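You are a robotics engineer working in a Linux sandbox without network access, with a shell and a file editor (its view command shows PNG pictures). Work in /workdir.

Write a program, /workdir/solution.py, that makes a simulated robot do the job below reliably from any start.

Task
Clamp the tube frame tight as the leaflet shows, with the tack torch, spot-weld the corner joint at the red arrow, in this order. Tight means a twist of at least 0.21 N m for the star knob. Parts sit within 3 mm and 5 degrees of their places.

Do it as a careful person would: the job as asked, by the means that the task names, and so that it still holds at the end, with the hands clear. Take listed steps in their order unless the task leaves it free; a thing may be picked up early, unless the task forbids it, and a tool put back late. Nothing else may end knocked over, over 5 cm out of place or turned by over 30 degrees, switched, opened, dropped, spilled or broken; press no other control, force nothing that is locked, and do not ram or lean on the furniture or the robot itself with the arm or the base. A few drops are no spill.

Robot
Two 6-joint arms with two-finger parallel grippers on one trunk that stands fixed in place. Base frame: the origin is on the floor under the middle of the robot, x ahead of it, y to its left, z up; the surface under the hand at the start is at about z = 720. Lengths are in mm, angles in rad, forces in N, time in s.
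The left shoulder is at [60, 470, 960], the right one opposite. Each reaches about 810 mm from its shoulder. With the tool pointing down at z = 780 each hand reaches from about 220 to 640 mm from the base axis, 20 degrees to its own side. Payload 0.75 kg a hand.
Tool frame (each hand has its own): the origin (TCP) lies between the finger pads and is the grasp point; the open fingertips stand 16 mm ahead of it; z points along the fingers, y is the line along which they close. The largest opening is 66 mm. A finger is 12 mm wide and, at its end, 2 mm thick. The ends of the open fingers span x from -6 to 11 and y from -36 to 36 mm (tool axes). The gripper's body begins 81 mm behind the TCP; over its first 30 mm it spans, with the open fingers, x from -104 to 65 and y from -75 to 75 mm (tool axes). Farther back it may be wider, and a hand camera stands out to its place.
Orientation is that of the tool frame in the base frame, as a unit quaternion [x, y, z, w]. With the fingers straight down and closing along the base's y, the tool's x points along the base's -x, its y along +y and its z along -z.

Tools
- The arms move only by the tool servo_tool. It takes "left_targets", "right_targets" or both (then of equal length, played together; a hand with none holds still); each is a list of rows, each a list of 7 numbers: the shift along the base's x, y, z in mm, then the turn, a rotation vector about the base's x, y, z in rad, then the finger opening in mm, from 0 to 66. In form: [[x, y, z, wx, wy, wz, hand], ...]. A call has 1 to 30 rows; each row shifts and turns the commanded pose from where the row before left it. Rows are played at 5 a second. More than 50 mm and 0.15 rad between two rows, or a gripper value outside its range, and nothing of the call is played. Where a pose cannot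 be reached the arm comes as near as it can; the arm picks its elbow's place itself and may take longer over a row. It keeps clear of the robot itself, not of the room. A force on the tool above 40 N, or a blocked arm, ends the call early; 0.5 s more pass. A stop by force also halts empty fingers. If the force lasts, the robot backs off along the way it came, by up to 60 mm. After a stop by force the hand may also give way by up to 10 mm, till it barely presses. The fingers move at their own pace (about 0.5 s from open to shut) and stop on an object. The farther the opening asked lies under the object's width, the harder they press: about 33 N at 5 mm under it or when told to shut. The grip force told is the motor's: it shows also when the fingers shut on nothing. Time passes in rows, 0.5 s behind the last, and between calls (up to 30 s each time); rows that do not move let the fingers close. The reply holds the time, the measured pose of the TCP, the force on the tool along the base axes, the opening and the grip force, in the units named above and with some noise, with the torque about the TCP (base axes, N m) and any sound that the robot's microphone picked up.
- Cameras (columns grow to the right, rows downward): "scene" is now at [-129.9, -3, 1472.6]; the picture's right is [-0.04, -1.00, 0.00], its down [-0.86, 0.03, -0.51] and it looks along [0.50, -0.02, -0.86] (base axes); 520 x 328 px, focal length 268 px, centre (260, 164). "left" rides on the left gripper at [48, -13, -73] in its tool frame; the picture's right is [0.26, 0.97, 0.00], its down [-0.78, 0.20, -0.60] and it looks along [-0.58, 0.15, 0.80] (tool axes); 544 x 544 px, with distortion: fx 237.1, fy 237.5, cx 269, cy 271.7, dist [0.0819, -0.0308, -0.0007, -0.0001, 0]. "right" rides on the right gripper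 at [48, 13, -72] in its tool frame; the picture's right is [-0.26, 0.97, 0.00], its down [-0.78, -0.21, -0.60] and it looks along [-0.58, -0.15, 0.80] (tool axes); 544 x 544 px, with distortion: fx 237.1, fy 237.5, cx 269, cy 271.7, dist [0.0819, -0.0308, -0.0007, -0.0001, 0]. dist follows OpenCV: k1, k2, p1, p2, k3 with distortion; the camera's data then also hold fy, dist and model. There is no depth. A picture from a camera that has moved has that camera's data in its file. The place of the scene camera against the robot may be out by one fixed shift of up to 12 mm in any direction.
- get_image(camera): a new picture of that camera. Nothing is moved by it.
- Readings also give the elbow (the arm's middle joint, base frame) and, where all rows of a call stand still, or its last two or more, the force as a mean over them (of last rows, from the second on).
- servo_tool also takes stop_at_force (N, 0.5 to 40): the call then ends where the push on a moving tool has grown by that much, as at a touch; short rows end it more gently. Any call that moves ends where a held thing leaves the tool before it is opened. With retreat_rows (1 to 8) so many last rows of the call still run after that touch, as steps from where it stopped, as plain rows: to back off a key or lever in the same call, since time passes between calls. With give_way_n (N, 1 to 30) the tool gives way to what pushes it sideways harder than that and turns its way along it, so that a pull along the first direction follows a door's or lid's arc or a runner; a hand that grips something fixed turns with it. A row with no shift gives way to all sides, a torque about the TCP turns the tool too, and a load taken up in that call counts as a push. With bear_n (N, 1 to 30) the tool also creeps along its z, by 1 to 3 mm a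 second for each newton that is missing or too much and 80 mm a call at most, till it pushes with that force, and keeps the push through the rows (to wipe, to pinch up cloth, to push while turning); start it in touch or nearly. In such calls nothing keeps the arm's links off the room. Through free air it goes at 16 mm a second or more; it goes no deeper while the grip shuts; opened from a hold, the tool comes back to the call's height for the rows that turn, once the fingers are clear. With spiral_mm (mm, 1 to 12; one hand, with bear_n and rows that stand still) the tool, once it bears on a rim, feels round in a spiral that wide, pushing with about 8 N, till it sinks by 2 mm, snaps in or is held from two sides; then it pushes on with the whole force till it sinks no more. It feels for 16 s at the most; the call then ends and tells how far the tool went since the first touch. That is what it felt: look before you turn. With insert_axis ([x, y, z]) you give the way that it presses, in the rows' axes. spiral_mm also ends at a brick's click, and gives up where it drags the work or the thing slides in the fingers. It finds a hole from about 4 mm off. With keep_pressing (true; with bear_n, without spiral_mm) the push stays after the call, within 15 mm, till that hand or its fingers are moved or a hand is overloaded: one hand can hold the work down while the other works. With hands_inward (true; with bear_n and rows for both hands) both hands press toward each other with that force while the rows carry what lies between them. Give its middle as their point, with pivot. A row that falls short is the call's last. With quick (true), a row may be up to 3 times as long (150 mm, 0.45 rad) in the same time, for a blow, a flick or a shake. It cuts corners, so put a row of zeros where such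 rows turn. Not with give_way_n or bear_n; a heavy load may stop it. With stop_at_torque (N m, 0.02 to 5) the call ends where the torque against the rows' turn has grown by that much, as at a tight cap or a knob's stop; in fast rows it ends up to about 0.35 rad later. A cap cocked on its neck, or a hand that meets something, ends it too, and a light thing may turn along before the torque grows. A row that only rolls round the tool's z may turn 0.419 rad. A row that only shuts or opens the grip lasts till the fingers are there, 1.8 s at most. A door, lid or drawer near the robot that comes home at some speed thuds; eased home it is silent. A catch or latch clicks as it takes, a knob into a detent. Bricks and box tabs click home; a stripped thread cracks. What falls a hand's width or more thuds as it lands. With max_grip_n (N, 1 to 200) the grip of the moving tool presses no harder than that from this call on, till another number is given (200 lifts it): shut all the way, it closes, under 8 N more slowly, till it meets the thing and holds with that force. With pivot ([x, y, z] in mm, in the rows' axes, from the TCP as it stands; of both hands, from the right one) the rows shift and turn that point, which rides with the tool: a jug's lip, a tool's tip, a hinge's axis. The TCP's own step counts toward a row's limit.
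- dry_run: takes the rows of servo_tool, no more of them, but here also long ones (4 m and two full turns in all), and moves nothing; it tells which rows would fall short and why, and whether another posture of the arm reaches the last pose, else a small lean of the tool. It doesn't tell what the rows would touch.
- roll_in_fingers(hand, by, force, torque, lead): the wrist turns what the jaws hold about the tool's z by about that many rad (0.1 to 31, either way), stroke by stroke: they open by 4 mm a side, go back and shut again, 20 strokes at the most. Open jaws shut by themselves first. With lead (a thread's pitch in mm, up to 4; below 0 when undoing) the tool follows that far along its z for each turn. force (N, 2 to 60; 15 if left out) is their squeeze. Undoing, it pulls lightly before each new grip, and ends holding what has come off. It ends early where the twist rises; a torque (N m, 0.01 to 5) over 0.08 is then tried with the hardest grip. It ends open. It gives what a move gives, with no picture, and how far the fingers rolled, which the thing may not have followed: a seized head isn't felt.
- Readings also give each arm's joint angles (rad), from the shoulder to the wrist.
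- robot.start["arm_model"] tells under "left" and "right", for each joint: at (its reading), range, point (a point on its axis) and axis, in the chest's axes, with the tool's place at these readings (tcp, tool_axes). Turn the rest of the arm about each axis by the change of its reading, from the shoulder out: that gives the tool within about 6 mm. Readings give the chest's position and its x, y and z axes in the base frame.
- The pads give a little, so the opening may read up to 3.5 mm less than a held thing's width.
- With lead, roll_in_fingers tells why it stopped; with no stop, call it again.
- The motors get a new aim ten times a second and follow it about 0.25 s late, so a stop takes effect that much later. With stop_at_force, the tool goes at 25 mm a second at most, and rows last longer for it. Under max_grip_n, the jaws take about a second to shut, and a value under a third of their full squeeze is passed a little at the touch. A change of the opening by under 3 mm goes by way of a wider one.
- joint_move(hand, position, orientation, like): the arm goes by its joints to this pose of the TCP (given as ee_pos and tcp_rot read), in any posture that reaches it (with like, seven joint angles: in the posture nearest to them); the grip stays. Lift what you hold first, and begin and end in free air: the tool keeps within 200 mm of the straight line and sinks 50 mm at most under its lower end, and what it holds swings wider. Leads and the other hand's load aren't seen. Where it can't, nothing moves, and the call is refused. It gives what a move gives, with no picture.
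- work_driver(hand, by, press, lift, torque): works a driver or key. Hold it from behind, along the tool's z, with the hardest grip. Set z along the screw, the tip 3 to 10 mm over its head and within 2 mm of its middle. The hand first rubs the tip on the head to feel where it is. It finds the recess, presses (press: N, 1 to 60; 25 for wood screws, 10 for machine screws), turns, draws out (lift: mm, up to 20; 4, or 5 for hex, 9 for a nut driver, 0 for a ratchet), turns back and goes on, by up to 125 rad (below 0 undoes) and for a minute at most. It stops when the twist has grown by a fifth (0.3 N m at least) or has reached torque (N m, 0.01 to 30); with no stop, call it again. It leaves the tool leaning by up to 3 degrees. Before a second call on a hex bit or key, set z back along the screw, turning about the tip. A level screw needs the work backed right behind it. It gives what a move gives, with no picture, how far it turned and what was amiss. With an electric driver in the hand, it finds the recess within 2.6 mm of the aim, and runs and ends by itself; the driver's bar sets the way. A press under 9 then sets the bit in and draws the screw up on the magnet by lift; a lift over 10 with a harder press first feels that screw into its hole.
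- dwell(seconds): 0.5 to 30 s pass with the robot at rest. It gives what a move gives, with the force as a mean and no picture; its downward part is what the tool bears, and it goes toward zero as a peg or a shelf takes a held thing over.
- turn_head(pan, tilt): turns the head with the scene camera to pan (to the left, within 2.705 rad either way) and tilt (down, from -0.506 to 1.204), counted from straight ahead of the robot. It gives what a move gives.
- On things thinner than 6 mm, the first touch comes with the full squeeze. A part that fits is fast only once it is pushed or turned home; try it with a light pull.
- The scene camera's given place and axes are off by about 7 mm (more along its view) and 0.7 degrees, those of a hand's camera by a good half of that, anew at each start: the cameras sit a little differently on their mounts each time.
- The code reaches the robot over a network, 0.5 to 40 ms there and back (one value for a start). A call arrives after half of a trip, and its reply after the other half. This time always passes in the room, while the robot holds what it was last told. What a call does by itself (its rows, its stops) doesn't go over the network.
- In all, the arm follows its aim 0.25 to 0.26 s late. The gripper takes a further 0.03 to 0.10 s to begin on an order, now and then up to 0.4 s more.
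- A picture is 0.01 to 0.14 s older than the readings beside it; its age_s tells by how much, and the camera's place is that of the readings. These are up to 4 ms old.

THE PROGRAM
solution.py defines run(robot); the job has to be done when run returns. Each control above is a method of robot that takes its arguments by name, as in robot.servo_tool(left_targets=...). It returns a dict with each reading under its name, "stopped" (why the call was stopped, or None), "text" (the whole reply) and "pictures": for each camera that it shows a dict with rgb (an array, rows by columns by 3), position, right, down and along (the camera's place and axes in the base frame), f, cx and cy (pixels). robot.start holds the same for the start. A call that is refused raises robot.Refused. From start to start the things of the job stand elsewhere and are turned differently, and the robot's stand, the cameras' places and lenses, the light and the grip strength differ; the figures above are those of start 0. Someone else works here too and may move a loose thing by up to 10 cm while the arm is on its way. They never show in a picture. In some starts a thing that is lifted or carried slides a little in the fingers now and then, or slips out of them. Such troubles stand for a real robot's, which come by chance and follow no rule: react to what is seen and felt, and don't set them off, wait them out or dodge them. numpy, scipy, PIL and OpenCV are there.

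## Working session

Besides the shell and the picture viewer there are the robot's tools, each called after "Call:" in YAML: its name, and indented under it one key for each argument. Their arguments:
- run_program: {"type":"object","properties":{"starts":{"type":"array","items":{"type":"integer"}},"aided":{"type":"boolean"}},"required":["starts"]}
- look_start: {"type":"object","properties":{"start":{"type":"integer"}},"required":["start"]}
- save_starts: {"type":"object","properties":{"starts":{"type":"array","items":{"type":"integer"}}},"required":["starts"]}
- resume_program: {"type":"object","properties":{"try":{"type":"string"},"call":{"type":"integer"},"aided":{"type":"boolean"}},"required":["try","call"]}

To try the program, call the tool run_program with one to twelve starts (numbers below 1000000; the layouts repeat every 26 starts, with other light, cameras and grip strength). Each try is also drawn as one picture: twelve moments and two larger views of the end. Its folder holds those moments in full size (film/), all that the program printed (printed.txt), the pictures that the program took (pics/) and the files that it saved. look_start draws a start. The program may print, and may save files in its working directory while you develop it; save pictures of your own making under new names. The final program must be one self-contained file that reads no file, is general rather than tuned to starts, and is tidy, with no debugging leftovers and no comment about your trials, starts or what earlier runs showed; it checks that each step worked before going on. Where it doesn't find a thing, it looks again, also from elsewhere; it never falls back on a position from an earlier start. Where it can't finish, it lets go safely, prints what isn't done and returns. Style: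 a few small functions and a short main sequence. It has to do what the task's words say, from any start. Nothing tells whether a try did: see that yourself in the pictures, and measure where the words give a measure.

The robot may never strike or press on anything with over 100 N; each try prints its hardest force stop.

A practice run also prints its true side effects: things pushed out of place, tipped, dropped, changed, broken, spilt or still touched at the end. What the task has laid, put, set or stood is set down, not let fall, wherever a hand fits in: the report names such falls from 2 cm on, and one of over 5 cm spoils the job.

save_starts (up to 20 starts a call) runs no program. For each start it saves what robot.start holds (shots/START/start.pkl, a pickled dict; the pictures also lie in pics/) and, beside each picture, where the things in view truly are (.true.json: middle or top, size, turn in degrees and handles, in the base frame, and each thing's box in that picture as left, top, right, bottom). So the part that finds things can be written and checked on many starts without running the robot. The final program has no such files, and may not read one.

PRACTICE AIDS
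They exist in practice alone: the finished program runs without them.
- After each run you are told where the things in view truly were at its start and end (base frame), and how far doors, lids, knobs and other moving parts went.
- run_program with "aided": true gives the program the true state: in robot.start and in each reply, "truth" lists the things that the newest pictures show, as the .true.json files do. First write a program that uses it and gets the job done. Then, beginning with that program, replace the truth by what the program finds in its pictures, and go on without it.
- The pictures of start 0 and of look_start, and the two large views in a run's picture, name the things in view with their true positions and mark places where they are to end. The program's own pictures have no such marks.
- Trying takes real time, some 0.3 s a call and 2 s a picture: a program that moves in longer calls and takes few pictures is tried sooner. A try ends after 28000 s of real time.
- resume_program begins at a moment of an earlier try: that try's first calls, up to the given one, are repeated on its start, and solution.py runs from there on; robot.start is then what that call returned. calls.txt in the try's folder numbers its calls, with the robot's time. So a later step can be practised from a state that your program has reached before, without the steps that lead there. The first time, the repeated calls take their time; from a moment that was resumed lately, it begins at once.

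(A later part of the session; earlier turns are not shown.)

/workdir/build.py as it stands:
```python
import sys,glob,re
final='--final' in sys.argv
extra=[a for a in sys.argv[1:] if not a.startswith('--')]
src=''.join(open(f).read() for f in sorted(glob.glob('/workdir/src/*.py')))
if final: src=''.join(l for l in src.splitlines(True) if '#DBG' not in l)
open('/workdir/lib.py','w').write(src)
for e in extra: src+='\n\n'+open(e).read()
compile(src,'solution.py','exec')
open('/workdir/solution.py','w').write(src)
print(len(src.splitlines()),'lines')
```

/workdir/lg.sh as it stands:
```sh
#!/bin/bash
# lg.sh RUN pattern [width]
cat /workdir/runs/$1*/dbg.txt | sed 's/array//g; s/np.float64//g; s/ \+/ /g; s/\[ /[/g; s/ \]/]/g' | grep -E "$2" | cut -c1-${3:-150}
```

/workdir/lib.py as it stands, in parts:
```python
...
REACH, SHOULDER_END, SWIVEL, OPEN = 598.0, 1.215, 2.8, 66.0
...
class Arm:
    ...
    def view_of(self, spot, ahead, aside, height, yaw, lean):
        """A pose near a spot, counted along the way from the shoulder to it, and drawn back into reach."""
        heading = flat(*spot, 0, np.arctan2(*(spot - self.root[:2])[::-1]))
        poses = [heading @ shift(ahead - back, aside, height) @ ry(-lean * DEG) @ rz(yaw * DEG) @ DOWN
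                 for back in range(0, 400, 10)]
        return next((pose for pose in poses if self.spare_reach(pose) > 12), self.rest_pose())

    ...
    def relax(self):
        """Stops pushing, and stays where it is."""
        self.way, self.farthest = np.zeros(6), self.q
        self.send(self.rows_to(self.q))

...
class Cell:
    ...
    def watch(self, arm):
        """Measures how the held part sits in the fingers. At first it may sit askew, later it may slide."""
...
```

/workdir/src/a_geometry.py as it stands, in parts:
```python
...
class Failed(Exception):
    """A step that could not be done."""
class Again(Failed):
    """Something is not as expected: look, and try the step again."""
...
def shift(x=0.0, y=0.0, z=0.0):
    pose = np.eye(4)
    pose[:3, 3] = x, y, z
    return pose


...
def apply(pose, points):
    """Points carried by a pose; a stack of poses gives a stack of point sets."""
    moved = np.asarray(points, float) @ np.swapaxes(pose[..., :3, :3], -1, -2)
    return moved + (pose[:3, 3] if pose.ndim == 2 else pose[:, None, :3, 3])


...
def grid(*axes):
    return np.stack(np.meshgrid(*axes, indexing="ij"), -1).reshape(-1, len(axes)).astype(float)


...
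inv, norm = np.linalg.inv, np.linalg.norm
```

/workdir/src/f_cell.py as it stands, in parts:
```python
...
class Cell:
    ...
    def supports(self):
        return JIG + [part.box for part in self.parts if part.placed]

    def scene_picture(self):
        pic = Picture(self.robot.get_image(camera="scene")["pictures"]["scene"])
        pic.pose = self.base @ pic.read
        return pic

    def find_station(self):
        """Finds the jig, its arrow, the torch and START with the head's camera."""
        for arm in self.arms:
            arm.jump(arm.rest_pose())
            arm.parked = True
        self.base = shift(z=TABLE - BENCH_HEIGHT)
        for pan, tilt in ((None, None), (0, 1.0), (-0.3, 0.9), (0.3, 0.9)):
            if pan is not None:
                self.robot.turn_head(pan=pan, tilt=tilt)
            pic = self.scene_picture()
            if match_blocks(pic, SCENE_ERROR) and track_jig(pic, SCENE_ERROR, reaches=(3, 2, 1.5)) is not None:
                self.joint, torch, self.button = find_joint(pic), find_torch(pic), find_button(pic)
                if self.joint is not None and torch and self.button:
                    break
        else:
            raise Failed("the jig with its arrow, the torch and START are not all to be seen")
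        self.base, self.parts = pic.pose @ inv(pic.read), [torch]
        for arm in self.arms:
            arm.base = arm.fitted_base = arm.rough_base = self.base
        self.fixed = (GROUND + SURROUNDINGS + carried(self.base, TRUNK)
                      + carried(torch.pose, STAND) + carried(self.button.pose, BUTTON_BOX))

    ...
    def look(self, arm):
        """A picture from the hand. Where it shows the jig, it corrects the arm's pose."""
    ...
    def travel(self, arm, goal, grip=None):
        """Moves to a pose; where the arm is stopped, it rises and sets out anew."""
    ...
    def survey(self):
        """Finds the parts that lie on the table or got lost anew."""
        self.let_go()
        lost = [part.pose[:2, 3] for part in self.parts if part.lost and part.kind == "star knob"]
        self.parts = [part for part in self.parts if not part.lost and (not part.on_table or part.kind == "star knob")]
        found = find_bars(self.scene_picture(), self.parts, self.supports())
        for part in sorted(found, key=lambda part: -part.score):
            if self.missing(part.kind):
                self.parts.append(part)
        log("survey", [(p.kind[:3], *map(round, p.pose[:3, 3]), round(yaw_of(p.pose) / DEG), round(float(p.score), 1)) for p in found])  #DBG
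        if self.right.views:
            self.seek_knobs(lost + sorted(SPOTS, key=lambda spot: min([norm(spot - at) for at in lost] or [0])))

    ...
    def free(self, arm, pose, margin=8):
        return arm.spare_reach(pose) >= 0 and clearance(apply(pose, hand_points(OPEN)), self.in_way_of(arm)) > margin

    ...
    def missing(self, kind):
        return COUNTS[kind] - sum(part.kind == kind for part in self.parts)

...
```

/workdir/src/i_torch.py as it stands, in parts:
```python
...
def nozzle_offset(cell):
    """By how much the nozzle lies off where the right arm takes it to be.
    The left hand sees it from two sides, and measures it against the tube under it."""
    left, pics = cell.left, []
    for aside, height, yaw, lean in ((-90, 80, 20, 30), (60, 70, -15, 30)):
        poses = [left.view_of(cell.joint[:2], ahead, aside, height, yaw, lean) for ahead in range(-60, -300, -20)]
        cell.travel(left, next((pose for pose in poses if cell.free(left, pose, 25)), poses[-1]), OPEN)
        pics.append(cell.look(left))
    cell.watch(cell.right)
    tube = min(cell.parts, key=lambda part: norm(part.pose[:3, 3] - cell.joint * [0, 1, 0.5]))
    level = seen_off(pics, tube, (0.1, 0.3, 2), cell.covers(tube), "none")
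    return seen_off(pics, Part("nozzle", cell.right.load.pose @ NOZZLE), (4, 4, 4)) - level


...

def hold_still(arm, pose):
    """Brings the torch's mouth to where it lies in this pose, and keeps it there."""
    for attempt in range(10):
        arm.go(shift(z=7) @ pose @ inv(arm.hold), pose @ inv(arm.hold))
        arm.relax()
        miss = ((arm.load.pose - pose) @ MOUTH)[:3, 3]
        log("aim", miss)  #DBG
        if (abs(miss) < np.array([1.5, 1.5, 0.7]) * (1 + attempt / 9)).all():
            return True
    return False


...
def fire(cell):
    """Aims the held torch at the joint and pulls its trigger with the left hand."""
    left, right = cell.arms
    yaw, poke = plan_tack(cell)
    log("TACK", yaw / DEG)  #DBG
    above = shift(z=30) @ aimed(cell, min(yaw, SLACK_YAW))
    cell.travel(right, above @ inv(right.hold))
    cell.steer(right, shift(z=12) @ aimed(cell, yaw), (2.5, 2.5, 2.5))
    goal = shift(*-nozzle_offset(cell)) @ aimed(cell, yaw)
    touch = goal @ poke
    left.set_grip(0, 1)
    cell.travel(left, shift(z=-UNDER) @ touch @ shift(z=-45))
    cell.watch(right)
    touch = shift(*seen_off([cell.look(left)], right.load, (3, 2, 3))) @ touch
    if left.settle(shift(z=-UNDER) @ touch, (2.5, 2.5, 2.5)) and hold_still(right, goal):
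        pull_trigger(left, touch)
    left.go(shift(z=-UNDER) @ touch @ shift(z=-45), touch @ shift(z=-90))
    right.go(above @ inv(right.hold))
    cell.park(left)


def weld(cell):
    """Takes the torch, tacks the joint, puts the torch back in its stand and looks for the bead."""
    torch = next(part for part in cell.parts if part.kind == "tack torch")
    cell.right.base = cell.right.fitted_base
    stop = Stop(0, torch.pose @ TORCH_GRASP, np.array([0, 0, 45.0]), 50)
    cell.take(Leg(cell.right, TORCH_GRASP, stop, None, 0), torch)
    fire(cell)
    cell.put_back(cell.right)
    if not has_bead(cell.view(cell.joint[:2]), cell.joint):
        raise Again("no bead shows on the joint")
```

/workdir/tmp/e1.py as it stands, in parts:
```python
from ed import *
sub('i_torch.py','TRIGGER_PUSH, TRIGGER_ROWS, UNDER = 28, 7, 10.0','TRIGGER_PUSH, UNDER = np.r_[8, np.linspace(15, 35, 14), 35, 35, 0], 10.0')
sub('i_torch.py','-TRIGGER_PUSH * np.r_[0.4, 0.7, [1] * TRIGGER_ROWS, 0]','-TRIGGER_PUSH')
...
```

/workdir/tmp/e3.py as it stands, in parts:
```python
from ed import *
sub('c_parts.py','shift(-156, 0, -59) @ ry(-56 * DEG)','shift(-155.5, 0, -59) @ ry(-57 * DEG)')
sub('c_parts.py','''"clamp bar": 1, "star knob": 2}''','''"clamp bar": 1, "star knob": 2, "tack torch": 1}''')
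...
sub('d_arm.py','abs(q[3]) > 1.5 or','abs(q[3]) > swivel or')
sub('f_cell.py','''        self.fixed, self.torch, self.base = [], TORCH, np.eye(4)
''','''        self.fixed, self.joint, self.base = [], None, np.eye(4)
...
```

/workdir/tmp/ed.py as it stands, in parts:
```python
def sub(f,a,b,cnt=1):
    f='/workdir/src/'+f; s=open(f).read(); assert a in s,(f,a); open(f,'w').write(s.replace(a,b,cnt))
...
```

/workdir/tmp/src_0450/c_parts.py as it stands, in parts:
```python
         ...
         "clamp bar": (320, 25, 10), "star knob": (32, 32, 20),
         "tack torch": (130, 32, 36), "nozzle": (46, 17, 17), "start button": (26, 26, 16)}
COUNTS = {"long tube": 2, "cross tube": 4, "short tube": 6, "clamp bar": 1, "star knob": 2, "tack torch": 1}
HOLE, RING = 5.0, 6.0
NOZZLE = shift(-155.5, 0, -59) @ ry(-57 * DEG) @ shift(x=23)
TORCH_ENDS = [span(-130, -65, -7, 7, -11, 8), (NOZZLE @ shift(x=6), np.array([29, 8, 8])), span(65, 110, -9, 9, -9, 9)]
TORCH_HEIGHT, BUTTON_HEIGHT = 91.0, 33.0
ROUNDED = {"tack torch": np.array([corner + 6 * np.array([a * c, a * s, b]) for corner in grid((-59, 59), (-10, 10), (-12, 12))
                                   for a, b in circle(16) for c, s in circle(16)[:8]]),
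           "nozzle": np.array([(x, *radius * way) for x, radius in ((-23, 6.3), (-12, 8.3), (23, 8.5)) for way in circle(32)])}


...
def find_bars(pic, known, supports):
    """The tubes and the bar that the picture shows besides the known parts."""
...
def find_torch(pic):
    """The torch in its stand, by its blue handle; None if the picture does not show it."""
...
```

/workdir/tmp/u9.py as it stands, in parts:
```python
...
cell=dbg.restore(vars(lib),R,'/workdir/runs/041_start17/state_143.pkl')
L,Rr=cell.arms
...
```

```bash
cd /workdir && cat tmp/ed.py && cp -r src tmp/src_0540 && cd tmp && python3 - <<'E'
from ed import *
sub('c_parts.py','"tack torch": (130, 32, 36)','"tack torch": (134, 32, 36)')
sub('c_parts.py','NOZZLE = shift(-155.5, 0, -59)','NOZZLE = shift(-155.5, 0, -57.5)')
sub('c_parts.py','TORCH_HEIGHT, BUTTON_HEIGHT = 91.0, 33.0','TORCH_HEIGHT, BUTTON_HEIGHT = 90.2, 33.0')
sub('c_parts.py','''ROUNDED = {"tack torch": np.array([corner + 6 * np.array([a * c, a * s, b]) for corner in grid((-59, 59), (-10, 10), (-12, 12))
                                   for a, b in circle(16) for c, s in circle(16)[:8]]),
           "nozzle": np.array([(x, *radius * way) for x, radius in ((-23, 6.3), (-12, 8.3), (23, 8.5)) for way in circle(32)])}
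''','''BALL = np.array([(a * c, a * s, b) for a, b in circle(16) for c, s in circle(16)[:8]])
ROUNDED = {"tack torch": np.concatenate([corner + 6.5 * BALL for corner in grid((-60.5, 60.5), (-9.5, 9.5), (-11.5, 11.5))]),
           "nozzle": np.array([(x, *r * way) for x, r in ((-23, 6.3), (-12, 8.3), (23, 8.5)) for way in circle(32)])}
''')
sub('i_torch.py','''    for aside, height, yaw, lean in ((-90, 80, 20, 30), (60, 70, -15, 30)):
        poses = [left.view_of(cell.joint[:2], ahead, aside, height, yaw, lean) for ahead in range(-60, -300, -20)]
        cell.travel(left, next((pose for pose in poses if cell.free(left, pose, 25)), poses[-1]), OPEN)
        pics.append(cell.look(left))
''','''    for asides in (range(-60, 91, 30), range(90, -61, -30)):
        poses = (left.view_of(cell.joint[:2], ahead, aside, 75, -aside / 4, 30)
                 for aside in asides for ahead in range(-60, -220, -20))
        pose = next((pose for pose in poses if pose[2, 3] < 100 and cell.free(left, pose, 25)), None)
        if pose is None:
            raise Failed("there is no room to look at the nozzle")
        cell.travel(left, pose, OPEN)
        pics.append(cell.look(left))
''')
sub('i_torch.py','''    torch = next(part for part in cell.parts if part.kind == "tack torch")
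''','''    if cell.missing("tack torch"):
        raise Again("the tack torch is not in its stand")
    torch = next(part for part in cell.parts if part.kind == "tack torch")
''')
sub('f_cell.py','''        found = find_bars(self.scene_picture(), self.parts, self.supports())
        for part in sorted(found, key=lambda part: -part.score):
''','''        pic = self.scene_picture()
        found = sorted(find_bars(pic, self.parts, self.supports()), key=lambda part: -part.score)
        for part in filter(None, [*found, find_torch(pic)]):
''')
E
cd .. && cat > tmp/u10.py <<'E'
exec(open('/workdir/tmp/u9.py').read().split("    for aside,height")[0]+'''
    for asides in (range(-60, 91, 30), range(90, -61, -30)):
        poses = (L.view_of(cell.joint[:2], ahead, aside, 75, -aside / 4, 30) for aside in asides for ahead in range(-60, -220, -20))
        out = next((pose for pose in poses if pose[2, 3] < 100 and cell.free(L, pose, 25)), None)
        if out is None: print('    None'); continue
        cam=out@L.mount; v=apply(inv(cam),noz); d=noz-cam[:3,3]
        print('   ','tcp',out[:3,3].round(),'base',apply(inv(L.base),out[:3,3]).round(),'dist',round(norm(d)),'az',round(np.degrees(np.arctan2(d[1],d[0]))),'el',round(np.degrees(np.arcsin(d[2]/norm(d)))),'px',(v[:2]/v[2]*237).round())
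''')
E
python3 build.py && python3 tmp/u10.py
```

```text
def sub(f,a,b,cnt=1):
    f='/workdir/src/'+f; s=open(f).read(); assert a in s,(f,a); open(f,'w').write(s.replace(a,b,cnt))
def between(f,a,b,new):
    """replace from the start of a up to (not including) b; b None = to the end"""
    f='/workdir/src/'+f; s=open(f).read(); i=s.index(a); j=len(s) if b is None else s.index(b,i+1); open(f,'w').write(s[:i]+new+s[j:])
1671 lines
tack torch
(515, -110) 58 [ -71.42 -145.89   65.68]
    tcp [-197.  -53.   75.] base [ 318. -163.  807.] dist 240 az -40 el -12 px [-3. 60.]
    tcp [-82.  51.  75.] base [433. -59. 807.] dist 280 az -82 el -10 px [-58.  60.]
(465, -110) 43 [ -70.65 -148.25   65.68]
    tcp [-164.  -34.   75.] base [ 301. -144.  807.] dist 233 az -52 el -12 px [-14.  51.]
    tcp [-63.  33.  75.] base [402. -77. 807.] dist 263 az -87 el -11 px [-64.  57.]
(515, -60) 37 [ -70.52 -149.24   65.68]
    tcp [-181.  -91.   75.] base [ 334. -151.  807.] dist 208 az -35 el -14 px [14. 56.]
    tcp [-69.  16.  75.] base [446. -44. 807.] dist 247 az -84 el -11 px [-71.  54.]
(515, -10) 26 [ -70.55 -151.06   65.68]
    tcp [-162. -129.   75.] base [ 353. -139.  807.] dist 175 az -27 el -17 px [39. 50.]
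    tcp [-74.  16.  75.] base [441.   6. 807.] dist 249 az -82 el -11 px [-72.  55.]
(465, -60) 26 [ -70.55 -151.06   65.68]
    tcp [-169. -104.   75.] base [ 296. -164.  807.] dist 191 az -36 el -15 px [25. 53.]
    tcp [-59.  15.  75.] base [406. -45. 807.] dist 248 az -87 el -11 px [-71.  54.]
(465, -10) 26 [ -70.55 -151.06   65.68]
    tcp [-161. -124.   75.] base [ 304. -134.  807.] dist 175 az -31 el -17 px [40. 50.]
    tcp [-64.  16.  75.] base [401.   6. 807.] dist 248 az -85 el -11 px [-72.  54.]
(465, 40) 26 [ -70.55 -151.06   65.68]
    tcp [-162. -127.   75.] base [303. -87. 807.] dist 175 az -29 el -17 px [39. 50.]
    tcp [-70.  16.  75.] base [395.  56. 807.] dist 249 az -83 el -11 px [-72.  55.]
(415, -10) 26 [ -70.55 -151.06   65.68]
    tcp [-109.  -10.   75.] base [306. -20. 807.] dist 231 az -71 el -12 px [-44.  45.]
    tcp [-54.  14.  75.] base [361.   4. 807.] dist 248 az -89 el -11 px [-71.  54.]
(415, 40) 26 [ -70.55 -151.06   65.68]
    tcp [-86.   2.  75.] base [329.  42. 807.] dist 237 az -79 el -12 px [-59.  48.]
    tcp [-59.  15.  75.] base [356.  55. 807.] dist 248 az -87 el -11 px [-71.  54.]
```

```bash
cd /workdir/tmp && python3 - <<'E'
from ed import *
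sub('i_torch.py','''def hold_still(arm, pose):''','''def hold_still(cell, arm, pose):''')
sub('i_torch.py','''        arm.relax()
        miss =''','''        arm.relax()
        cell.watch(arm)
        miss =''')
sub('i_torch.py','hold_still(right, goal)','hold_still(cell, right, goal)')
E
cd .. && python3 build.py
```

```text
1672 lines
```

Call:
run_program:
  starts: [39,46]
  aided: true

```text
start 39: the program ran to its end; ended at 1506 s after 868 calls; force stops 1, the hardest at 40 N; side effects: none; picture: runs/049_start39/film.png
truly, at the start (base frame, mm): long tube middle [496.0, 265.0, 730.0], turned 3.0 degrees; long tube middle [499.0, 324.0, 730.0], turned 5.0 degrees; cross tube middle [345.0, 375.0, 730.0], turned 0.0 degrees; cross tube middle [544.0, 374.0, 730.0], turned -1.0 degrees; cross tube middle [332.0, 424.0, 730.0], turned 3.0 degrees; cross tube middle [554.0, 415.0, 730.0], turned 4.0 degrees; short tube middle [309.0, -186.0, 730.0], turned 158.0 degrees; short tube middle [347.0, -333.0, 730.0], turned -5.0 degrees; short tube middle [435.0, -184.0, 730.0], turned 29.0 degrees; short tube middle [419.0, -242.0, 730.0], turned 3.0 degrees; short tube middle [604.0, -81.0, 730.0], turned 0.0 degrees; short tube middle [541.0, -197.0, 730.0], turned 128.0 degrees; clamp bar middle [454.0, 519.0, 725.0], turned -161.0 degrees; star knob middle [262.0, -249.0, 730.0], turned -103.0 degrees; star knob middle [373.0, -285.0, 730.0], turned -87.0 degrees; tack torch middle [447.0, -380.0, 800.0], turned 180.0 degrees
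truly, at the end (base frame, mm): long tube middle [325.0, 40.0, 742.0], turned -90.0 degrees; long tube middle [505.0, 40.0, 742.0], turned 90.0 degrees; cross tube middle [415.0, -110.0, 742.0], turned 180.0 degrees; cross tube middle [414.0, 190.0, 742.0], turned 0.0 degrees; cross tube middle [415.0, -10.0, 742.0], turned -180.0 degrees; cross tube middle [414.0, 90.0, 742.0], turned 0.0 degrees; short tube middle [380.0, -61.0, 742.0], turned 90.0 degrees; short tube middle [380.0, 39.0, 742.0], turned 90.0 degrees; short tube middle [380.0, 140.0, 742.0], turned -90.0 degrees; short tube middle [450.0, 39.0, 742.0], turned -90.0 degrees; short tube middle [450.0, 141.0, 742.0], turned -90.0 degrees; short tube middle [450.0, -61.0, 742.0], turned -90.0 degrees; clamp bar middle [415.0, 41.0, 757.0], turned 90.0 degrees; star knob middle [415.0, 140.0, 772.0], turned 101.0 degrees; star knob middle [415.0, -60.0, 772.0], turned -52.0 degrees; tack torch middle [446.0, -381.0, 800.0], turned -180.0 degrees
Looking again: the fingers did not get down to the short tube.
Looking again: the clamp bar is not in its seat.
Looking again: the clamp bar is not in its seat.
The knob is tight at 0.40 N m.
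The knob is tight at 0.43 N m.
real 1053 s

start 46: the program ran to its end; ended at 1764 s after 1025 calls; force stops 0; side effects: none; picture: runs/049_start46/film.png
truly, at the start (base frame, mm): long tube middle [474.0, 130.0, 730.0], turned -3.0 degrees; long tube middle [503.0, 184.0, 730.0], turned 2.0 degrees; cross tube middle [395.0, 225.0, 730.0], turned 0.0 degrees; cross tube middle [584.0, 234.0, 730.0], turned 2.0 degrees; cross tube middle [399.0, 280.0, 730.0], turned -4.0 degrees; cross tube middle [574.0, 280.0, 730.0], turned -3.0 degrees; short tube middle [286.0, -354.0, 730.0], turned -93.0 degrees; short tube middle [372.0, -342.0, 730.0], turned -126.0 degrees; short tube middle [468.0, -323.0, 730.0], turned 0.0 degrees; short tube middle [558.0, -413.0, 730.0], turned 6.0 degrees; short tube middle [613.0, -244.0, 730.0], turned 91.0 degrees; short tube middle [594.0, -357.0, 730.0], turned -174.0 degrees; clamp bar middle [498.0, 342.0, 725.0], turned 5.0 degrees; star knob middle [348.0, -537.0, 730.0], turned -159.0 degrees; star knob middle [409.0, -434.0, 730.0], turned -39.0 degrees; tack torch middle [497.0, -530.0, 800.0], turned 180.0 degrees
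truly, at the end (base frame, mm): long tube middle [375.0, -110.0, 742.0], turned -90.0 degrees; long tube middle [555.0, -110.0, 742.0], turned 90.0 degrees; cross tube middle [466.0, -260.0, 742.0], turned -180.0 degrees; cross tube middle [464.0, 40.0, 742.0], turned 0.0 degrees; cross tube middle [465.0, -160.0, 742.0], turned -180.0 degrees; cross tube middle [465.0, -60.0, 742.0], turned -180.0 degrees; short tube middle [430.0, -109.0, 742.0], turned -90.0 degrees; short tube middle [430.0, -211.0, 742.0], turned 90.0 degrees; short tube middle [430.0, -9.0, 742.0], turned -90.0 degrees; short tube middle [500.0, -110.0, 742.0], turned -90.0 degrees; short tube middle [500.0, -9.0, 742.0], turned 90.0 degrees; short tube middle [500.0, -211.0, 742.0], turned -90.0 degrees; clamp bar middle [464.0, -110.0, 757.0], turned -90.0 degrees; star knob middle [465.0, -210.0, 772.0], turned -5.0 degrees; star knob middle [465.0, -10.0, 772.0], turned 13.0 degrees; tack torch middle [497.0, -531.0, 800.0], turned 180.0 degrees
Looking again: the long tube is not in its seat.
Looking again: the long tube is not where it was.
Looking again: the clamp bar is not in its seat.
Looking again: the knob is not tight yet.
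The knob is tight at 0.36 N m.
The knob is tight at 0.39 N m.
real 1232 s
```

```bash
cd /workdir && for r in 049_start39 049_start46; do echo == $r; ./lg.sh $r "AGAIN|cut short|SOUND|TACK|seen|aim |off |bead|tight|LEG|CHECK" 170; done; cat bead.py
```

```text
== 049_start39
[52 102s] LEG long tube [-90. 0.] from [82. 225. -2.] left s 0.0 lean -10.0 cost [1.36 0.11 1.16] True
[79 139s] CHECKPOINT 79 t 138.8
[79 139s] LEG long tube [90. 0.] from [84. 284. -2.] left s 0.0 lean -20.0 cost [2.44 0.1 1.57] True
[103 174s] CHECKPOINT 103 t 173.7
[103 174s] LEG cross tube [0. -150.] from [-70. 334. -2.] left s -20.0 lean 0.0 cost [13.76 0.1 2.22] [-58. -50. 17.8]
[122 205s] LEG cross tube [0. -150.] from [-58. -50. 18.] right s -20.0 lean 0.0 cost [4.1 2.2 1.22] True
[153 251s] CHECKPOINT 153 t 250.8
[153 251s] LEG cross tube [0. 150.] from [128. 335. -2.] left s -20.0 lean -10.0 cost [2.4 0.55 1.18] True
[179 286s] CHECKPOINT 179 t 286.4
[179 286s] LEG cross tube [0. -50.] from [-83. 384. -2.] left s -20.0 lean -20.0 cost [2.94 0.07 1.5] True
[214 334s] CHECKPOINT 214 t 333.6
[214 334s] LEG cross tube [0. 50.] from [139. 376. -2.] left s -20.0 lean 0.0 cost [1.97 0.08 1.22] True
[250 383s] CHECKPOINT 250 t 382.9
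[250 383s] LEG short tube [35. 100.] from [189. -121. -2.] right s 12.0 lean -28.0 cost [12.37 0.69 0.36] [-28. 0. 17.8]
[274 420s] LEG short tube [35. 100.] from [-28. 0. 18.] left s 12.0 lean -20.0 cost [3.32 0.31 2.04] True
[306 479s] CHECKPOINT 306 t 478.6
[306 479s] LEG short tube [-35. 100.] from [20. -223. -2.] right s 12.0 lean -28.0 cost [7.22 2.57 2.64] True
[343 534s] CHECKPOINT 343 t 534.0
[343 534s] LEG short tube [35. -100.] from [126. -236. -2.] right s 12.0 lean -20.0 cost [3.32 0.28 2.08] True
[355 555s] AGAIN the fingers did not get down to the short tube
[357 560s] LEG short tube [35. -100.] from [126. -236. -2.] right s 12.0 lean -20.0 cost [3.31 0.27 2.08] True
[382 604s] CHECKPOINT 382 t 603.7
[382 604s] LEG short tube [-35. -100.] from [-106. -226. -2.] right s 12.0 lean -20.0 cost [3.2 0.16 2.08] True
[406 637s] CHECKPOINT 406 t 636.6
[406 637s] LEG short tube [35. 0.] from [4. -282. -2.] right s 12.0 lean -20.0 cost [2.66 0.1 1.59] True
[433 674s] CHECKPOINT 433 t 674.4
[433 674s] LEG short tube [-35. 0.] from [-68. -372. -2.] right s 12.0 lean -10.0 cost [4.82 3.06 1.49] True
[461 729s] CHECKPOINT 461 t 728.8
[461 729s] LEG clamp bar [0. 0.] from [39. 478. -7.] left s 0.0 lean 0.0 cost [3.8 0.76 0.95] True
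[491 771s] AGAIN the clamp bar is not in its seat
[493 775s] LEG clamp bar [0. 0.] from [0. 0. 34.] left s 0.0 lean 0.0 cost [3.28 0.24 0.95] True
[527 815s] AGAIN the clamp bar is not in its seat
[529 819s] LEG clamp bar [0. 0.] from [0. -0. 30.] left s 0.0 lean 0.0 cost [3.54 0.51 0.95] True
[563 860s] CHECKPOINT 563 t 860.5
[563 860s] LEG star knob [0. 100.] from [-153. -290. -2.] right s 0.0 lean -10.0 cost [8.49 0.23 0.51] [-58. -50. 30.]
[582 893s] LEG star knob [0. 100.] from [-58. -50. 30.] left s 0.0 lean -10.0 cost [0.71 0.52 0.1] True
[712 1181s] CHECKPOINT 712 t 1181.0
[712 1181s] LEG star knob [0. -100.] from [-43. -325. -2.] right s 0.0 lean 0.0 cost [0.54 0.33 0.12] True
[729 1210s] cut short right stopped in row 4 (right hand): the force on the tool passed its limit at 40 N (the readings are from after the stop); the commanded pose is no
[824 1433s] CHECKPOINT 824 t 1433.2
[835 1448s] TACK 26.0
[844 1461s] seen cross tube 0.71 (145, 103, 0, 0) [-0. 0.01 -0.86]
[844 1461s] seen nozzle 0.95 (87, 83, 20, 20) [-0.61 -0.51 -1.89]
[848 1467s] seen tack torch 0.73 (82, 60, 18, 13) [-1.55 -2.51 -0.16]
[853 1472s] aim [-0.84 -1.48 0.04]
[854 1477s] SOUND heard: click
[854 1477s] off 22 [1.25 1.28 -10.62] [([-74.8 , -148.79, 36.73]), -4.1, (-154.0, 23, ([41., -105., 144.]))]
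[867 1502s] bead 0.1889312
== 049_start46
[52 102s] LEG long tube [-90. 0.] from [9. 240. -2.] left s 0.0 lean -28.0 cost [4.01 0.33 1.84] True
[129 254s] AGAIN the long tube is not in its seat
[131 260s] LEG long tube [-90. 0.] from [-106. 33. 16.] right s 0.0 lean -10.0 cost [1.45 0.17 1.19] True
[156 292s] CHECKPOINT 156 t 292.4
[156 292s] LEG long tube [90. 0.] from [39. 294. -2.] left s 0.0 lean 0.0 cost [10.51 0.12 0.23] [-165. 80. -2.]
[174 326s] LEG long tube [90. 0.] from [-165. 80. -2.] right s 0.0 lean -20.0 cost [3.12 0.47 1.87] True
[179 339s] AGAIN the long tube is not where it was
[181 345s] LEG long tube [90. 0.] from [-167. 18. -2.] right s 0.0 lean -20.0 cost [2.8 0.15 1.87] True
[211 387s] CHECKPOINT 211 t 387.3
[211 387s] LEG cross tube [0. -150.] from [-69. 335. -2.] left s -20.0 lean 12.0 cost [10.48 0.18 0.49] [-165. 0. -2.]
[228 418s] LEG cross tube [0. -150.] from [-165. 0. -2.] right s -20.0 lean -10.0 cost [2.02 0.2 1.14] True
[252 457s] CHECKPOINT 252 t 457.1
[252 457s] LEG cross tube [0. 150.] from [119. 344. -2.] left s -20.0 lean 12.0 cost [2.97 0.12 1.25] True
[279 494s] CHECKPOINT 279 t 493.6
[279 494s] LEG cross tube [0. -50.] from [-65. 390. -2.] left s -20.0 lean 12.0 cost [10.48 0.14 0.49] [-165. 0. -2.]
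[296 520s] LEG cross tube [0. -50.] from [-165. 0. -2.] right s -20.0 lean -10.0 cost [2.05 0.2 1.17] True
[322 561s] CHECKPOINT 322 t 561.2
[322 561s] LEG cross tube [0. 50.] from [110. 389. -2.] left s -20.0 lean 12.0 cost [10.64 0.09 0.49] [-165. 0. -2.]
[340 590s] LEG cross tube [0. 50.] from [-165. 0. -2.] right s -20.0 lean 0.0 cost [2.26 0.2 1.38] True
[365 632s] CHECKPOINT 365 t 632.2
[365 632s] LEG short tube [35. 100.] from [150. -134. -2.] right s 12.0 lean -28.0 cost [19.69 16.13 1.55] True
[401 683s] CHECKPOINT 401 t 683.3
[401 683s] LEG short tube [-35. 100.] from [3. -214. -2.] right s 12.0 lean -20.0 cost [4.11 1.07 2.09] True
[425 720s] CHECKPOINT 425 t 719.6
[425 720s] LEG short tube [35. -100.] from [129. -248. -2.] right s 12.0 lean -28.0 cost [3.83 0.47 1.35] True
[456 776s] CHECKPOINT 456 t 775.8
[456 776s] LEG short tube [-35. -100.] from [-91. -233. -2.] right s 12.0 lean -20.0 cost [3.07 0.22 1.89] True
[485 818s] CHECKPOINT 485 t 818.5
[485 818s] LEG short tube [35. 0.] from [93. -305. -2.] right s 0.0 lean -10.0 cost [1.57 0.07 1.41] True
[513 857s] CHECKPOINT 513 t 856.6
[513 857s] LEG short tube [-35. 0.] from [-179. -243. -2.] right s 0.0 lean -10.0 cost [1.46 0.16 1.22] True
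[542 898s] CHECKPOINT 542 t 898.4
[542 898s] LEG clamp bar [0. 0.] from [33. 451. -7.] left s 0.0 lean 0.0 cost [13.53 0.77 0.86] [-165. 80. -7.]
[559 936s] LEG clamp bar [0. 0.] from [-165. 80. -7.] right s 0.0 lean 0.0 cost [3.85 0.82 0.94] True
[590 977s] AGAIN the clamp bar is not in its seat
[592 981s] LEG clamp bar [0. 0.] from [1. 0. 34.] right s 0.0 lean 0.0 cost [3.29 0.25 0.94] True
[628 1025s] CHECKPOINT 628 t 1025.3
[628 1025s] LEG star knob [0. 100.] from [-56. -324. -2.] right s 0.0 lean 12.0 cost [2.63 0.24 1.38] True
[724 1219s] AGAIN the knob is not tight yet
[849 1407s] CHECKPOINT 849 t 1406.8
[849 1407s] LEG star knob [0. -100.] from [-118. -427. -2.] right s 0.0 lean -20.0 cost [2.34 1.35 0.21] True
[977 1686s] CHECKPOINT 977 t 1685.6
[988 1700s] TACK 44.0
[996 1715s] seen cross tube 0.75 (140, 105, 0, 0) [-0. -0.04 -1.18]
[996 1715s] seen nozzle 0.97 (87, 84, 20, 20) [0.22 1.16 -0.55]
[1000 1722s] seen tack torch 0.71 (85, 60, 31, 31) [0.6 -1.6 0.78]
[1005 1726s] aim [-1.47 0.26 1.35]
[1008 1728s] aim [-3.64 0.38 -0.96]
[1011 1731s] aim [0.36 -0.1 0.26]
[1012 1737s] SOUND heard: click
[1012 1737s] off 22 [0.15 0.63 -10.93] [([-73.51, -149.83, 32.44]), -6.2, (-136.0, 23, ([23., -70., 141.]))]
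[1024 1761s] bead 0.15746655
"""bead.py RUN... : ortho view of the joint in the last hand picture(s)"""
import sys; sys.path.insert(0,'/workdir')
from show import *
ims=[]
for a in sys.argv[1:]:
  for run in sorted(glob.glob(f'/workdir/runs/{a}*')):
    log,L=looks(run); n=max(L); p=getpic(run,n,L); im=ortho(p,shift(z=21),-110,-50,-180,-120,0.2); cv2.putText(im,os.path.basename(run),(4,290),0,.5,(255,255,0),1); ims.append(im)
save('a.png',tile(ims,min(len(ims),5)))
```

```bash
cd /workdir && python3 bead.py 049_start39 049_start46
```

```text
(no output)
```

View /workdir/tmp/a.png

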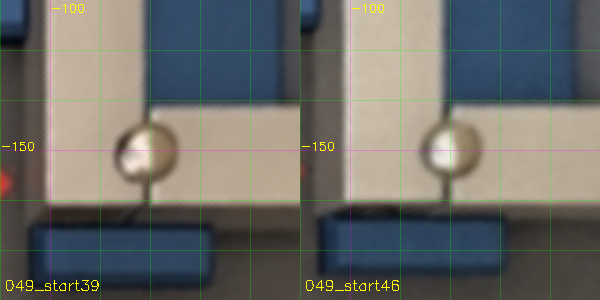

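```bash
cd /workdir && ./lg.sh 049_start39 "^\[(46[2-9]|4[7-9][0-9]|5[0-5][0-9]|56[0-3]) " 170; echo; ./lg.sh 049_start46 "^\[(5[6-9][0-9]|6[0-2][0-9]) " 170
```

```text
[464 739s] refind clamp bar 1.0 (279, 279, 57, 57) [-0.41 1.27 -0. 0. 0. -0.28] T-err [-0.73 0.31 -0.] yaw -0.3 tilt 0/0.0
[466 741s] refind clamp bar 1.0 (154, 154, 33, 33) [-0.32 0.07 -0. -0. -0. 0.01] T-err [-1.06 0.27 -0.] yaw -0.3 tilt 0/0.0
[469 744s] gripped 24.5 [-1.9 1. 0.09] 32.4
[471 746s] watch 1.0 (125, 125, 33, 33) [-0.5 0.02 -0.08 0. -0.19 0.1] T-err [-1.68 -0.22 0.32] yaw -0.3 tilt 0/0.3
[473 751s] watch 1.0 (125, 125, 33, 33) [0.18 -0. -0.14 0. -0.05 -0.02] T-err [0.28 0.97 -0.81] yaw -0.1 tilt 0/0.4
[475 753s] watch 1.0 (125, 125, 33, 33) [0.21 -0. -0.15 0. -0.05 -0.02] T-err [0.41 0.85 -0.49] yaw -0.3 tilt 0/0.8
[475 753s] steer [-1.87 -2.76 -2.6 -1.88 -4.56 -4.38]
[476 754s] steer [0.09 -1.87 0.08 0.09 -1.11 -0.12]
[477 756s] steer [1.56 -0.6 -0.53 1.56 0.12 0.64]
[478 757s] steer [-1.09 -0.15 -1.15 -1.11 -0.38 -4.48]
[479 759s] steer [0.02 -0.34 -1.23 0.02 0.07 -0.13]
[480 760s] lowered [0.23 0.18 12.61 0.23 0.38 13.19]
[481 760s] watch 1.0 (125, 125, 33, 33) [0.14 0. -0.01 -0. 0.02 -0.02] T-err [0.38 1.31 -0.88] yaw -0.1 tilt 1/0.3
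[482 762s] press [0.03 0.23 8.86 0.02 0.52 10.43]
[483 762s] press [0.03 0.23 8.86 0.02 0.52 10.43]
[484 763s] press [0.03 0.33 8.86 0.02 0.62 10.43]
[491 771s] check 0.84 (471, 471, 0, 0) [0.01 0.9 8.73 0.01 -0.31 9.24] T-err [0.29 1. -1.02] yaw -0.2 tilt 0/0.1
[491 771s] AGAIN the clamp bar is not in its seat
[493 775s] survey [('cla', 8, -1, 25, 90, 1.0), ('sho', -48, -100, 30, 91, 0.6)]
[493 775s] LEG clamp bar [0. 0.] from [0. 0. 34.] left s 0.0 lean 0.0 cost [3.28 0.24 0.95] True
[497 784s] refind clamp bar 1.0 (474, 474, 114, 114) [0.82 -0.02 -0.22 -0. 0.02 0.02] T-err [0.27 0.18 -1.24] yaw -0.2 tilt 0/0.1
[499 787s] refind clamp bar 1.0 (157, 157, 33, 33) [-0.51 -0.06 0. 0. 0. 0.01] T-err [0.21 0.69 -1.24] yaw -0.2 tilt 0/0.1
[502 790s] gripped 24.5 [-1.1 0.14 -0.39] 33.1
[504 791s] watch 1.0 (126, 126, 33, 33) [0.41 0.1 0.25 0.01 0.27 0.02] T-err [-0.19 0.03 -1.37] yaw -0.2 tilt 0/0.1
[506 793s] watch 1.0 (126, 126, 33, 33) [-0.13 -0. 0.11 0. 0.03 0.01] T-err [0.15 -0.01 -1.21] yaw -0.2 tilt 0/0.1
[508 794s] watch 1.0 (126, 126, 33, 33) [-0.2 -0. 0.3 0. 0.1 0.01] T-err [0.44 0.84 -0.91] yaw 0.1 tilt 0/0.6
[508 794s] steer [-0.87 -1.79 -0.73 -0.88 -1.4 -3.08]
[509 796s] steer [1.13 -0.5 0.53 1.13 -0.07 1.69]
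[510 798s] lowered [0.85 0.53 17.63 0.84 1.19 18.7]
[512 799s] watch 1.0 (126, 126, 33, 33) [-0.16 -0. 0.27 0. 0.38 -0.01] T-err [0.17 -0.06 -1.52] yaw -0.0 tilt 0/0.3
[512 799s] steer [0.04 0.25 0.23 0.03 0.09 -1.27]
[513 801s] lowered [0.92 0.82 17.97 0.92 1.35 17.97]
[515 803s] watch 1.0 (126, 126, 33, 33) [-0.14 -0. 0.26 0. 0.59 -0.01] T-err [-0.38 0.14 -1.32] yaw -0.0 tilt 1/0.2
[515 803s] steer [-0.15 0.65 0.11 -0.16 0.61 -0.75]
[516 804s] lowered [0.25 0.97 12.55 0.24 -1.05 13.25]
[517 804s] watch 1.0 (126, 126, 33, 33) [-0.28 -0. 0.42 0. 0.63 -0.01] T-err [0.04 0.03 -0.88] yaw 0.5 tilt 0/0.1
[518 806s] press [0.01 1.07 4.18 -0. -0.65 5.88]
[519 806s] press [0.11 1.07 4.08 0.1 -0.65 5.78]
[520 807s] press [0.12 1.09 3.75 0.11 -0.6 5.89]
[527 815s] check 0.84 (469, 467, 0, 0) [-0.07 1.39 11.31 -0.3 -0.54 -0.53] T-err [0.42 1. -0.61] yaw -0.3 tilt 2/2.1
[527 815s] AGAIN the clamp bar is not in its seat
[529 819s] survey []
[529 819s] LEG clamp bar [0. 0.] from [0. -0. 30.] left s 0.0 lean 0.0 cost [3.54 0.51 0.95] True
[533 829s] refind clamp bar 0.98 (477, 466, 96, 96) [0.5 -0.15 -0.61 -0. 0.16 -0.01] T-err [0.27 0.52 -1.24] yaw -0.4 tilt 2/2.3
[535 831s] refind clamp bar 1.0 (157, 157, 24, 24) [-0.69 0.09 0. 0. 0. 0.07] T-err [0.37 1.21 -1.21] yaw -0.3 tilt 2/2.3
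[538 834s] gripped 24.5 [-0.33 -0.8 0.28] 32.8
[540 836s] watch 1.0 (124, 124, 33, 33) [-1.12 -0.15 -0.35 -0.01 0.13 -0.06] T-err [-0.45 2.54 -0.57] yaw -0.2 tilt 2/2.6
[542 837s] watch 1.0 (123, 123, 33, 33) [0.04 0. -0.16 -0. -0.05 -0.01] T-err [-0.68 1.75 -0.36] yaw -0.2 tilt 0/0.2
[544 839s] watch 1.0 (123, 123, 33, 33) [-0.05 0.01 -0.07 -0. -0.03 -0.01] T-err [-0.14 1.93 -0.67] yaw -0.3 tilt 1/0.6
[544 839s] steer [-1.96 -1.41 0.69 -1.98 -2.95 -2.03]
[545 840s] steer [1.74 1.93 0.12 1.73 1.38 2.96]
[546 842s] steer [-1.09 1.11 1.17 -1.09 1.05 1.74]
[547 844s] lowered [0.1 1.98 19.12 0.1 2.96 20.54]
[549 845s] watch 1.0 (121, 121, 33, 33) [-0.08 0.01 -0.05 -0. 0.37 -0.02] T-err [-0.18 1.63 -0.86] yaw 0.1 tilt 1/0.9
[549 845s] steer [-2.69 -0.49 -1.62 -2.72 0.08 -6.09]
[550 847s] steer [0.54 1.01 0.82 0.53 1.89 2.31]
[551 848s] steer [-0.13 -0.39 0.82 -0.13 0.48 0.97]
[552 850s] lowered [-1.16 -0.36 10.74 -1.17 -0.12 9.54]
[553 850s] watch 1.0 (121, 121, 33, 33) [-0.11 0. -0.08 -0. 0.27 -0.02] T-err [0.09 2.38 -0.74] yaw -0.0 tilt 0/0.3
[554 852s] press [-0.99 0.53 9.8 -0.99 0.78 9.55]
[555 852s] press [-0.99 0.53 9.8 -0.99 0.78 9.55]
[556 853s] press [-0.99 0.63 9.8 -0.99 0.88 9.55]
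[563 860s] check 0.84 (471, 470, 0, 0) [0.01 0.07 -1.6 0.01 0.1 -0.79] T-err [0.09 -1. -1.2] yaw 0.0 tilt 0/0.1
[563 860s] CHECKPOINT 563 t 860.5
[563 860s] LEG star knob [0. 100.] from [-153. -290. -2.] right s 0.0 lean -10.0 cost [8.49 0.23 0.51] [-58. -50. 30.]

[562 948s] refind clamp bar 1.0 (280, 280, 57, 48) [3.27 0.86 -0. 0. -0. 0.02] T-err [-0.14 0.73 -0.] yaw 0.0 tilt 0/0.0
[564 950s] refind clamp bar 1.0 (157, 157, 33, 33) [2. 0.36 -0. -0. -0. -0.04] T-err [0.22 -1.27 -0.] yaw -0.0 tilt 0/0.0
[571 957s] gripped 24.5 [-1.31 -1.59 -0.69] 20.6
[573 959s] watch 1.0 (129, 129, 33, 33) [-0.02 0.51 -0.16 0. -0.38 -0.02] T-err [0.17 -1.41 -0.36] yaw 0.0 tilt 1/0.8
[575 962s] watch 1.0 (129, 129, 33, 33) [0.08 -0.01 -0.1 0. -0.01 0.01] T-err [0.34 -1.38 -0.37] yaw -0.2 tilt 0/0.3
[577 963s] watch 1.0 (131, 131, 33, 33) [0.22 -0.01 -0.29 0. -0.25 0.01] T-err [0.18 -1.76 -0.5] yaw -0.1 tilt 1/1.4
[577 963s] steer [-3.8 5.34 -1.52 -3.83 4.51 -5.47]
[578 965s] steer [-0.92 1.05 -2.3 -0.92 0.16 -1.43]
[579 966s] lowered [-0.98 -0.52 11.35 -0.98 -1.34 10.53]
[580 966s] watch 1.0 (128, 128, 33, 33) [-0.02 -0.01 -0.24 0. -0.24 0.03] T-err [0.04 -2.29 0.14] yaw -0.1 tilt 1/0.1
[581 968s] press [-1.33 -1.59 10.03 -1.33 -2.27 9.13]
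[582 969s] press [-1.07 -1.54 9.18 -1.07 -2.22 9.23]
[583 970s] press [-0.73 -1.46 8.36 -0.74 -2.14 8.87]
[590 977s] check 0.84 (477, 476, 0, 0) [-0.01 -0.64 8.89 -0.01 -1.1 8.42] T-err [-0.13 -1. -1.34] yaw -0.1 tilt 0/0.1
[590 977s] AGAIN the clamp bar is not in its seat
[592 981s] survey [('cla', 9, -1, 25, 90, 0.8), ('sho', -48, -91, 30, 90, 0.7)]
[592 981s] LEG clamp bar [0. 0.] from [1. 0. 34.] right s 0.0 lean 0.0 cost [3.29 0.25 0.94] True
[596 990s] refind clamp bar 1.0 (482, 480, 114, 114) [0.91 0.09 0.12 0. 0.04 -0.] T-err [-0.22 -0.09 -1.22] yaw -0.1 tilt 0/0.1
[598 993s] refind clamp bar 1.0 (158, 158, 33, 33) [0.36 0.13 0. -0. -0. 0.06] T-err [-0.35 0.27 -1.22] yaw -0.0 tilt 0/0.1
[604 999s] gripped 24.5 [0.99 0.05 2.44] 21.2
[606 1001s] watch 0.0 (121, 93, 33, 0) [-0.01 2.06 -0.21 0. -0.78 0.52] T-err [-1.58 1.35 8.37] yaw 0.6 tilt 1/0.8
[606 1001s] watch 1.0 (130, 130, 33, 33) [-1.49 0.38 -10.23 -0. -0.24 -0.04] T-err [0.14 -0.13 -1.65] yaw 0.0 tilt 1/0.3
[608 1002s] watch 1.0 (130, 130, 33, 33) [0.16 0. -0.18 -0. -0.04 0.01] T-err [0.33 -0.24 -1.11] yaw 0.0 tilt 1/0.9
[610 1004s] watch 1.0 (130, 130, 33, 33) [-0.16 -0. 0.35 0. 0.14 0.01] T-err [0.13 -1.65 -1.03] yaw 0.0 tilt 0/0.4
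[610 1004s] steer [-1.67 1.77 2.85 -1.68 2.01 1.1]
[611 1005s] steer [0.21 1.44 -0.51 0.21 1.15 0.2]
[612 1007s] steer [0.54 0.95 -1.06 0.54 1.57 -1.3]
[613 1008s] steer [0.94 -0.98 -0.45 0.94 0.55 -0.67]
[614 1010s] lowered [1.72 -1.81 18.23 1.71 -1.17 20.36]
[616 1012s] watch 1.0 (130, 130, 33, 33) [0.03 -0. 0.56 0. 0.53 0.03] T-err [0.14 -0.6 -0.57] yaw 0.2 tilt 1/0.4
[616 1012s] steer [0.37 0.31 1.31 0.37 1.44 -0.44]
[617 1014s] steer [-0.39 0.62 -3.32 -0.39 1.3 -3.95]
[618 1015s] steer [-0.88 -1.43 0.08 -0.88 -0.75 -0.12]
[619 1017s] lowered [-1.34 -0.97 12.71 -1.34 -0.28 11.58]
[620 1017s] watch 1.0 (130, 130, 33, 33) [-0.18 -0. 0.46 0. 0.47 0.03] T-err [-0.51 -1.23 -0.61] yaw 0.1 tilt 1/0.2
[621 1018s] press [-1.26 -0.28 0.48 -1.26 -0.5 0.66]
[628 1025s] check 0.84 (478, 478, 0, 0) [-0.02 0.68 -0.9 -0.02 0.3 -2.12] T-err [0.51 -0. -1.51] yaw -0.1 tilt 0/0.2
[628 1025s] CHECKPOINT 628 t 1025.3
[628 1025s] LEG star knob [0. 100.] from [-56. -324. -2.] right s 0.0 lean 12.0 cost [2.63 0.24 1.38] True
```

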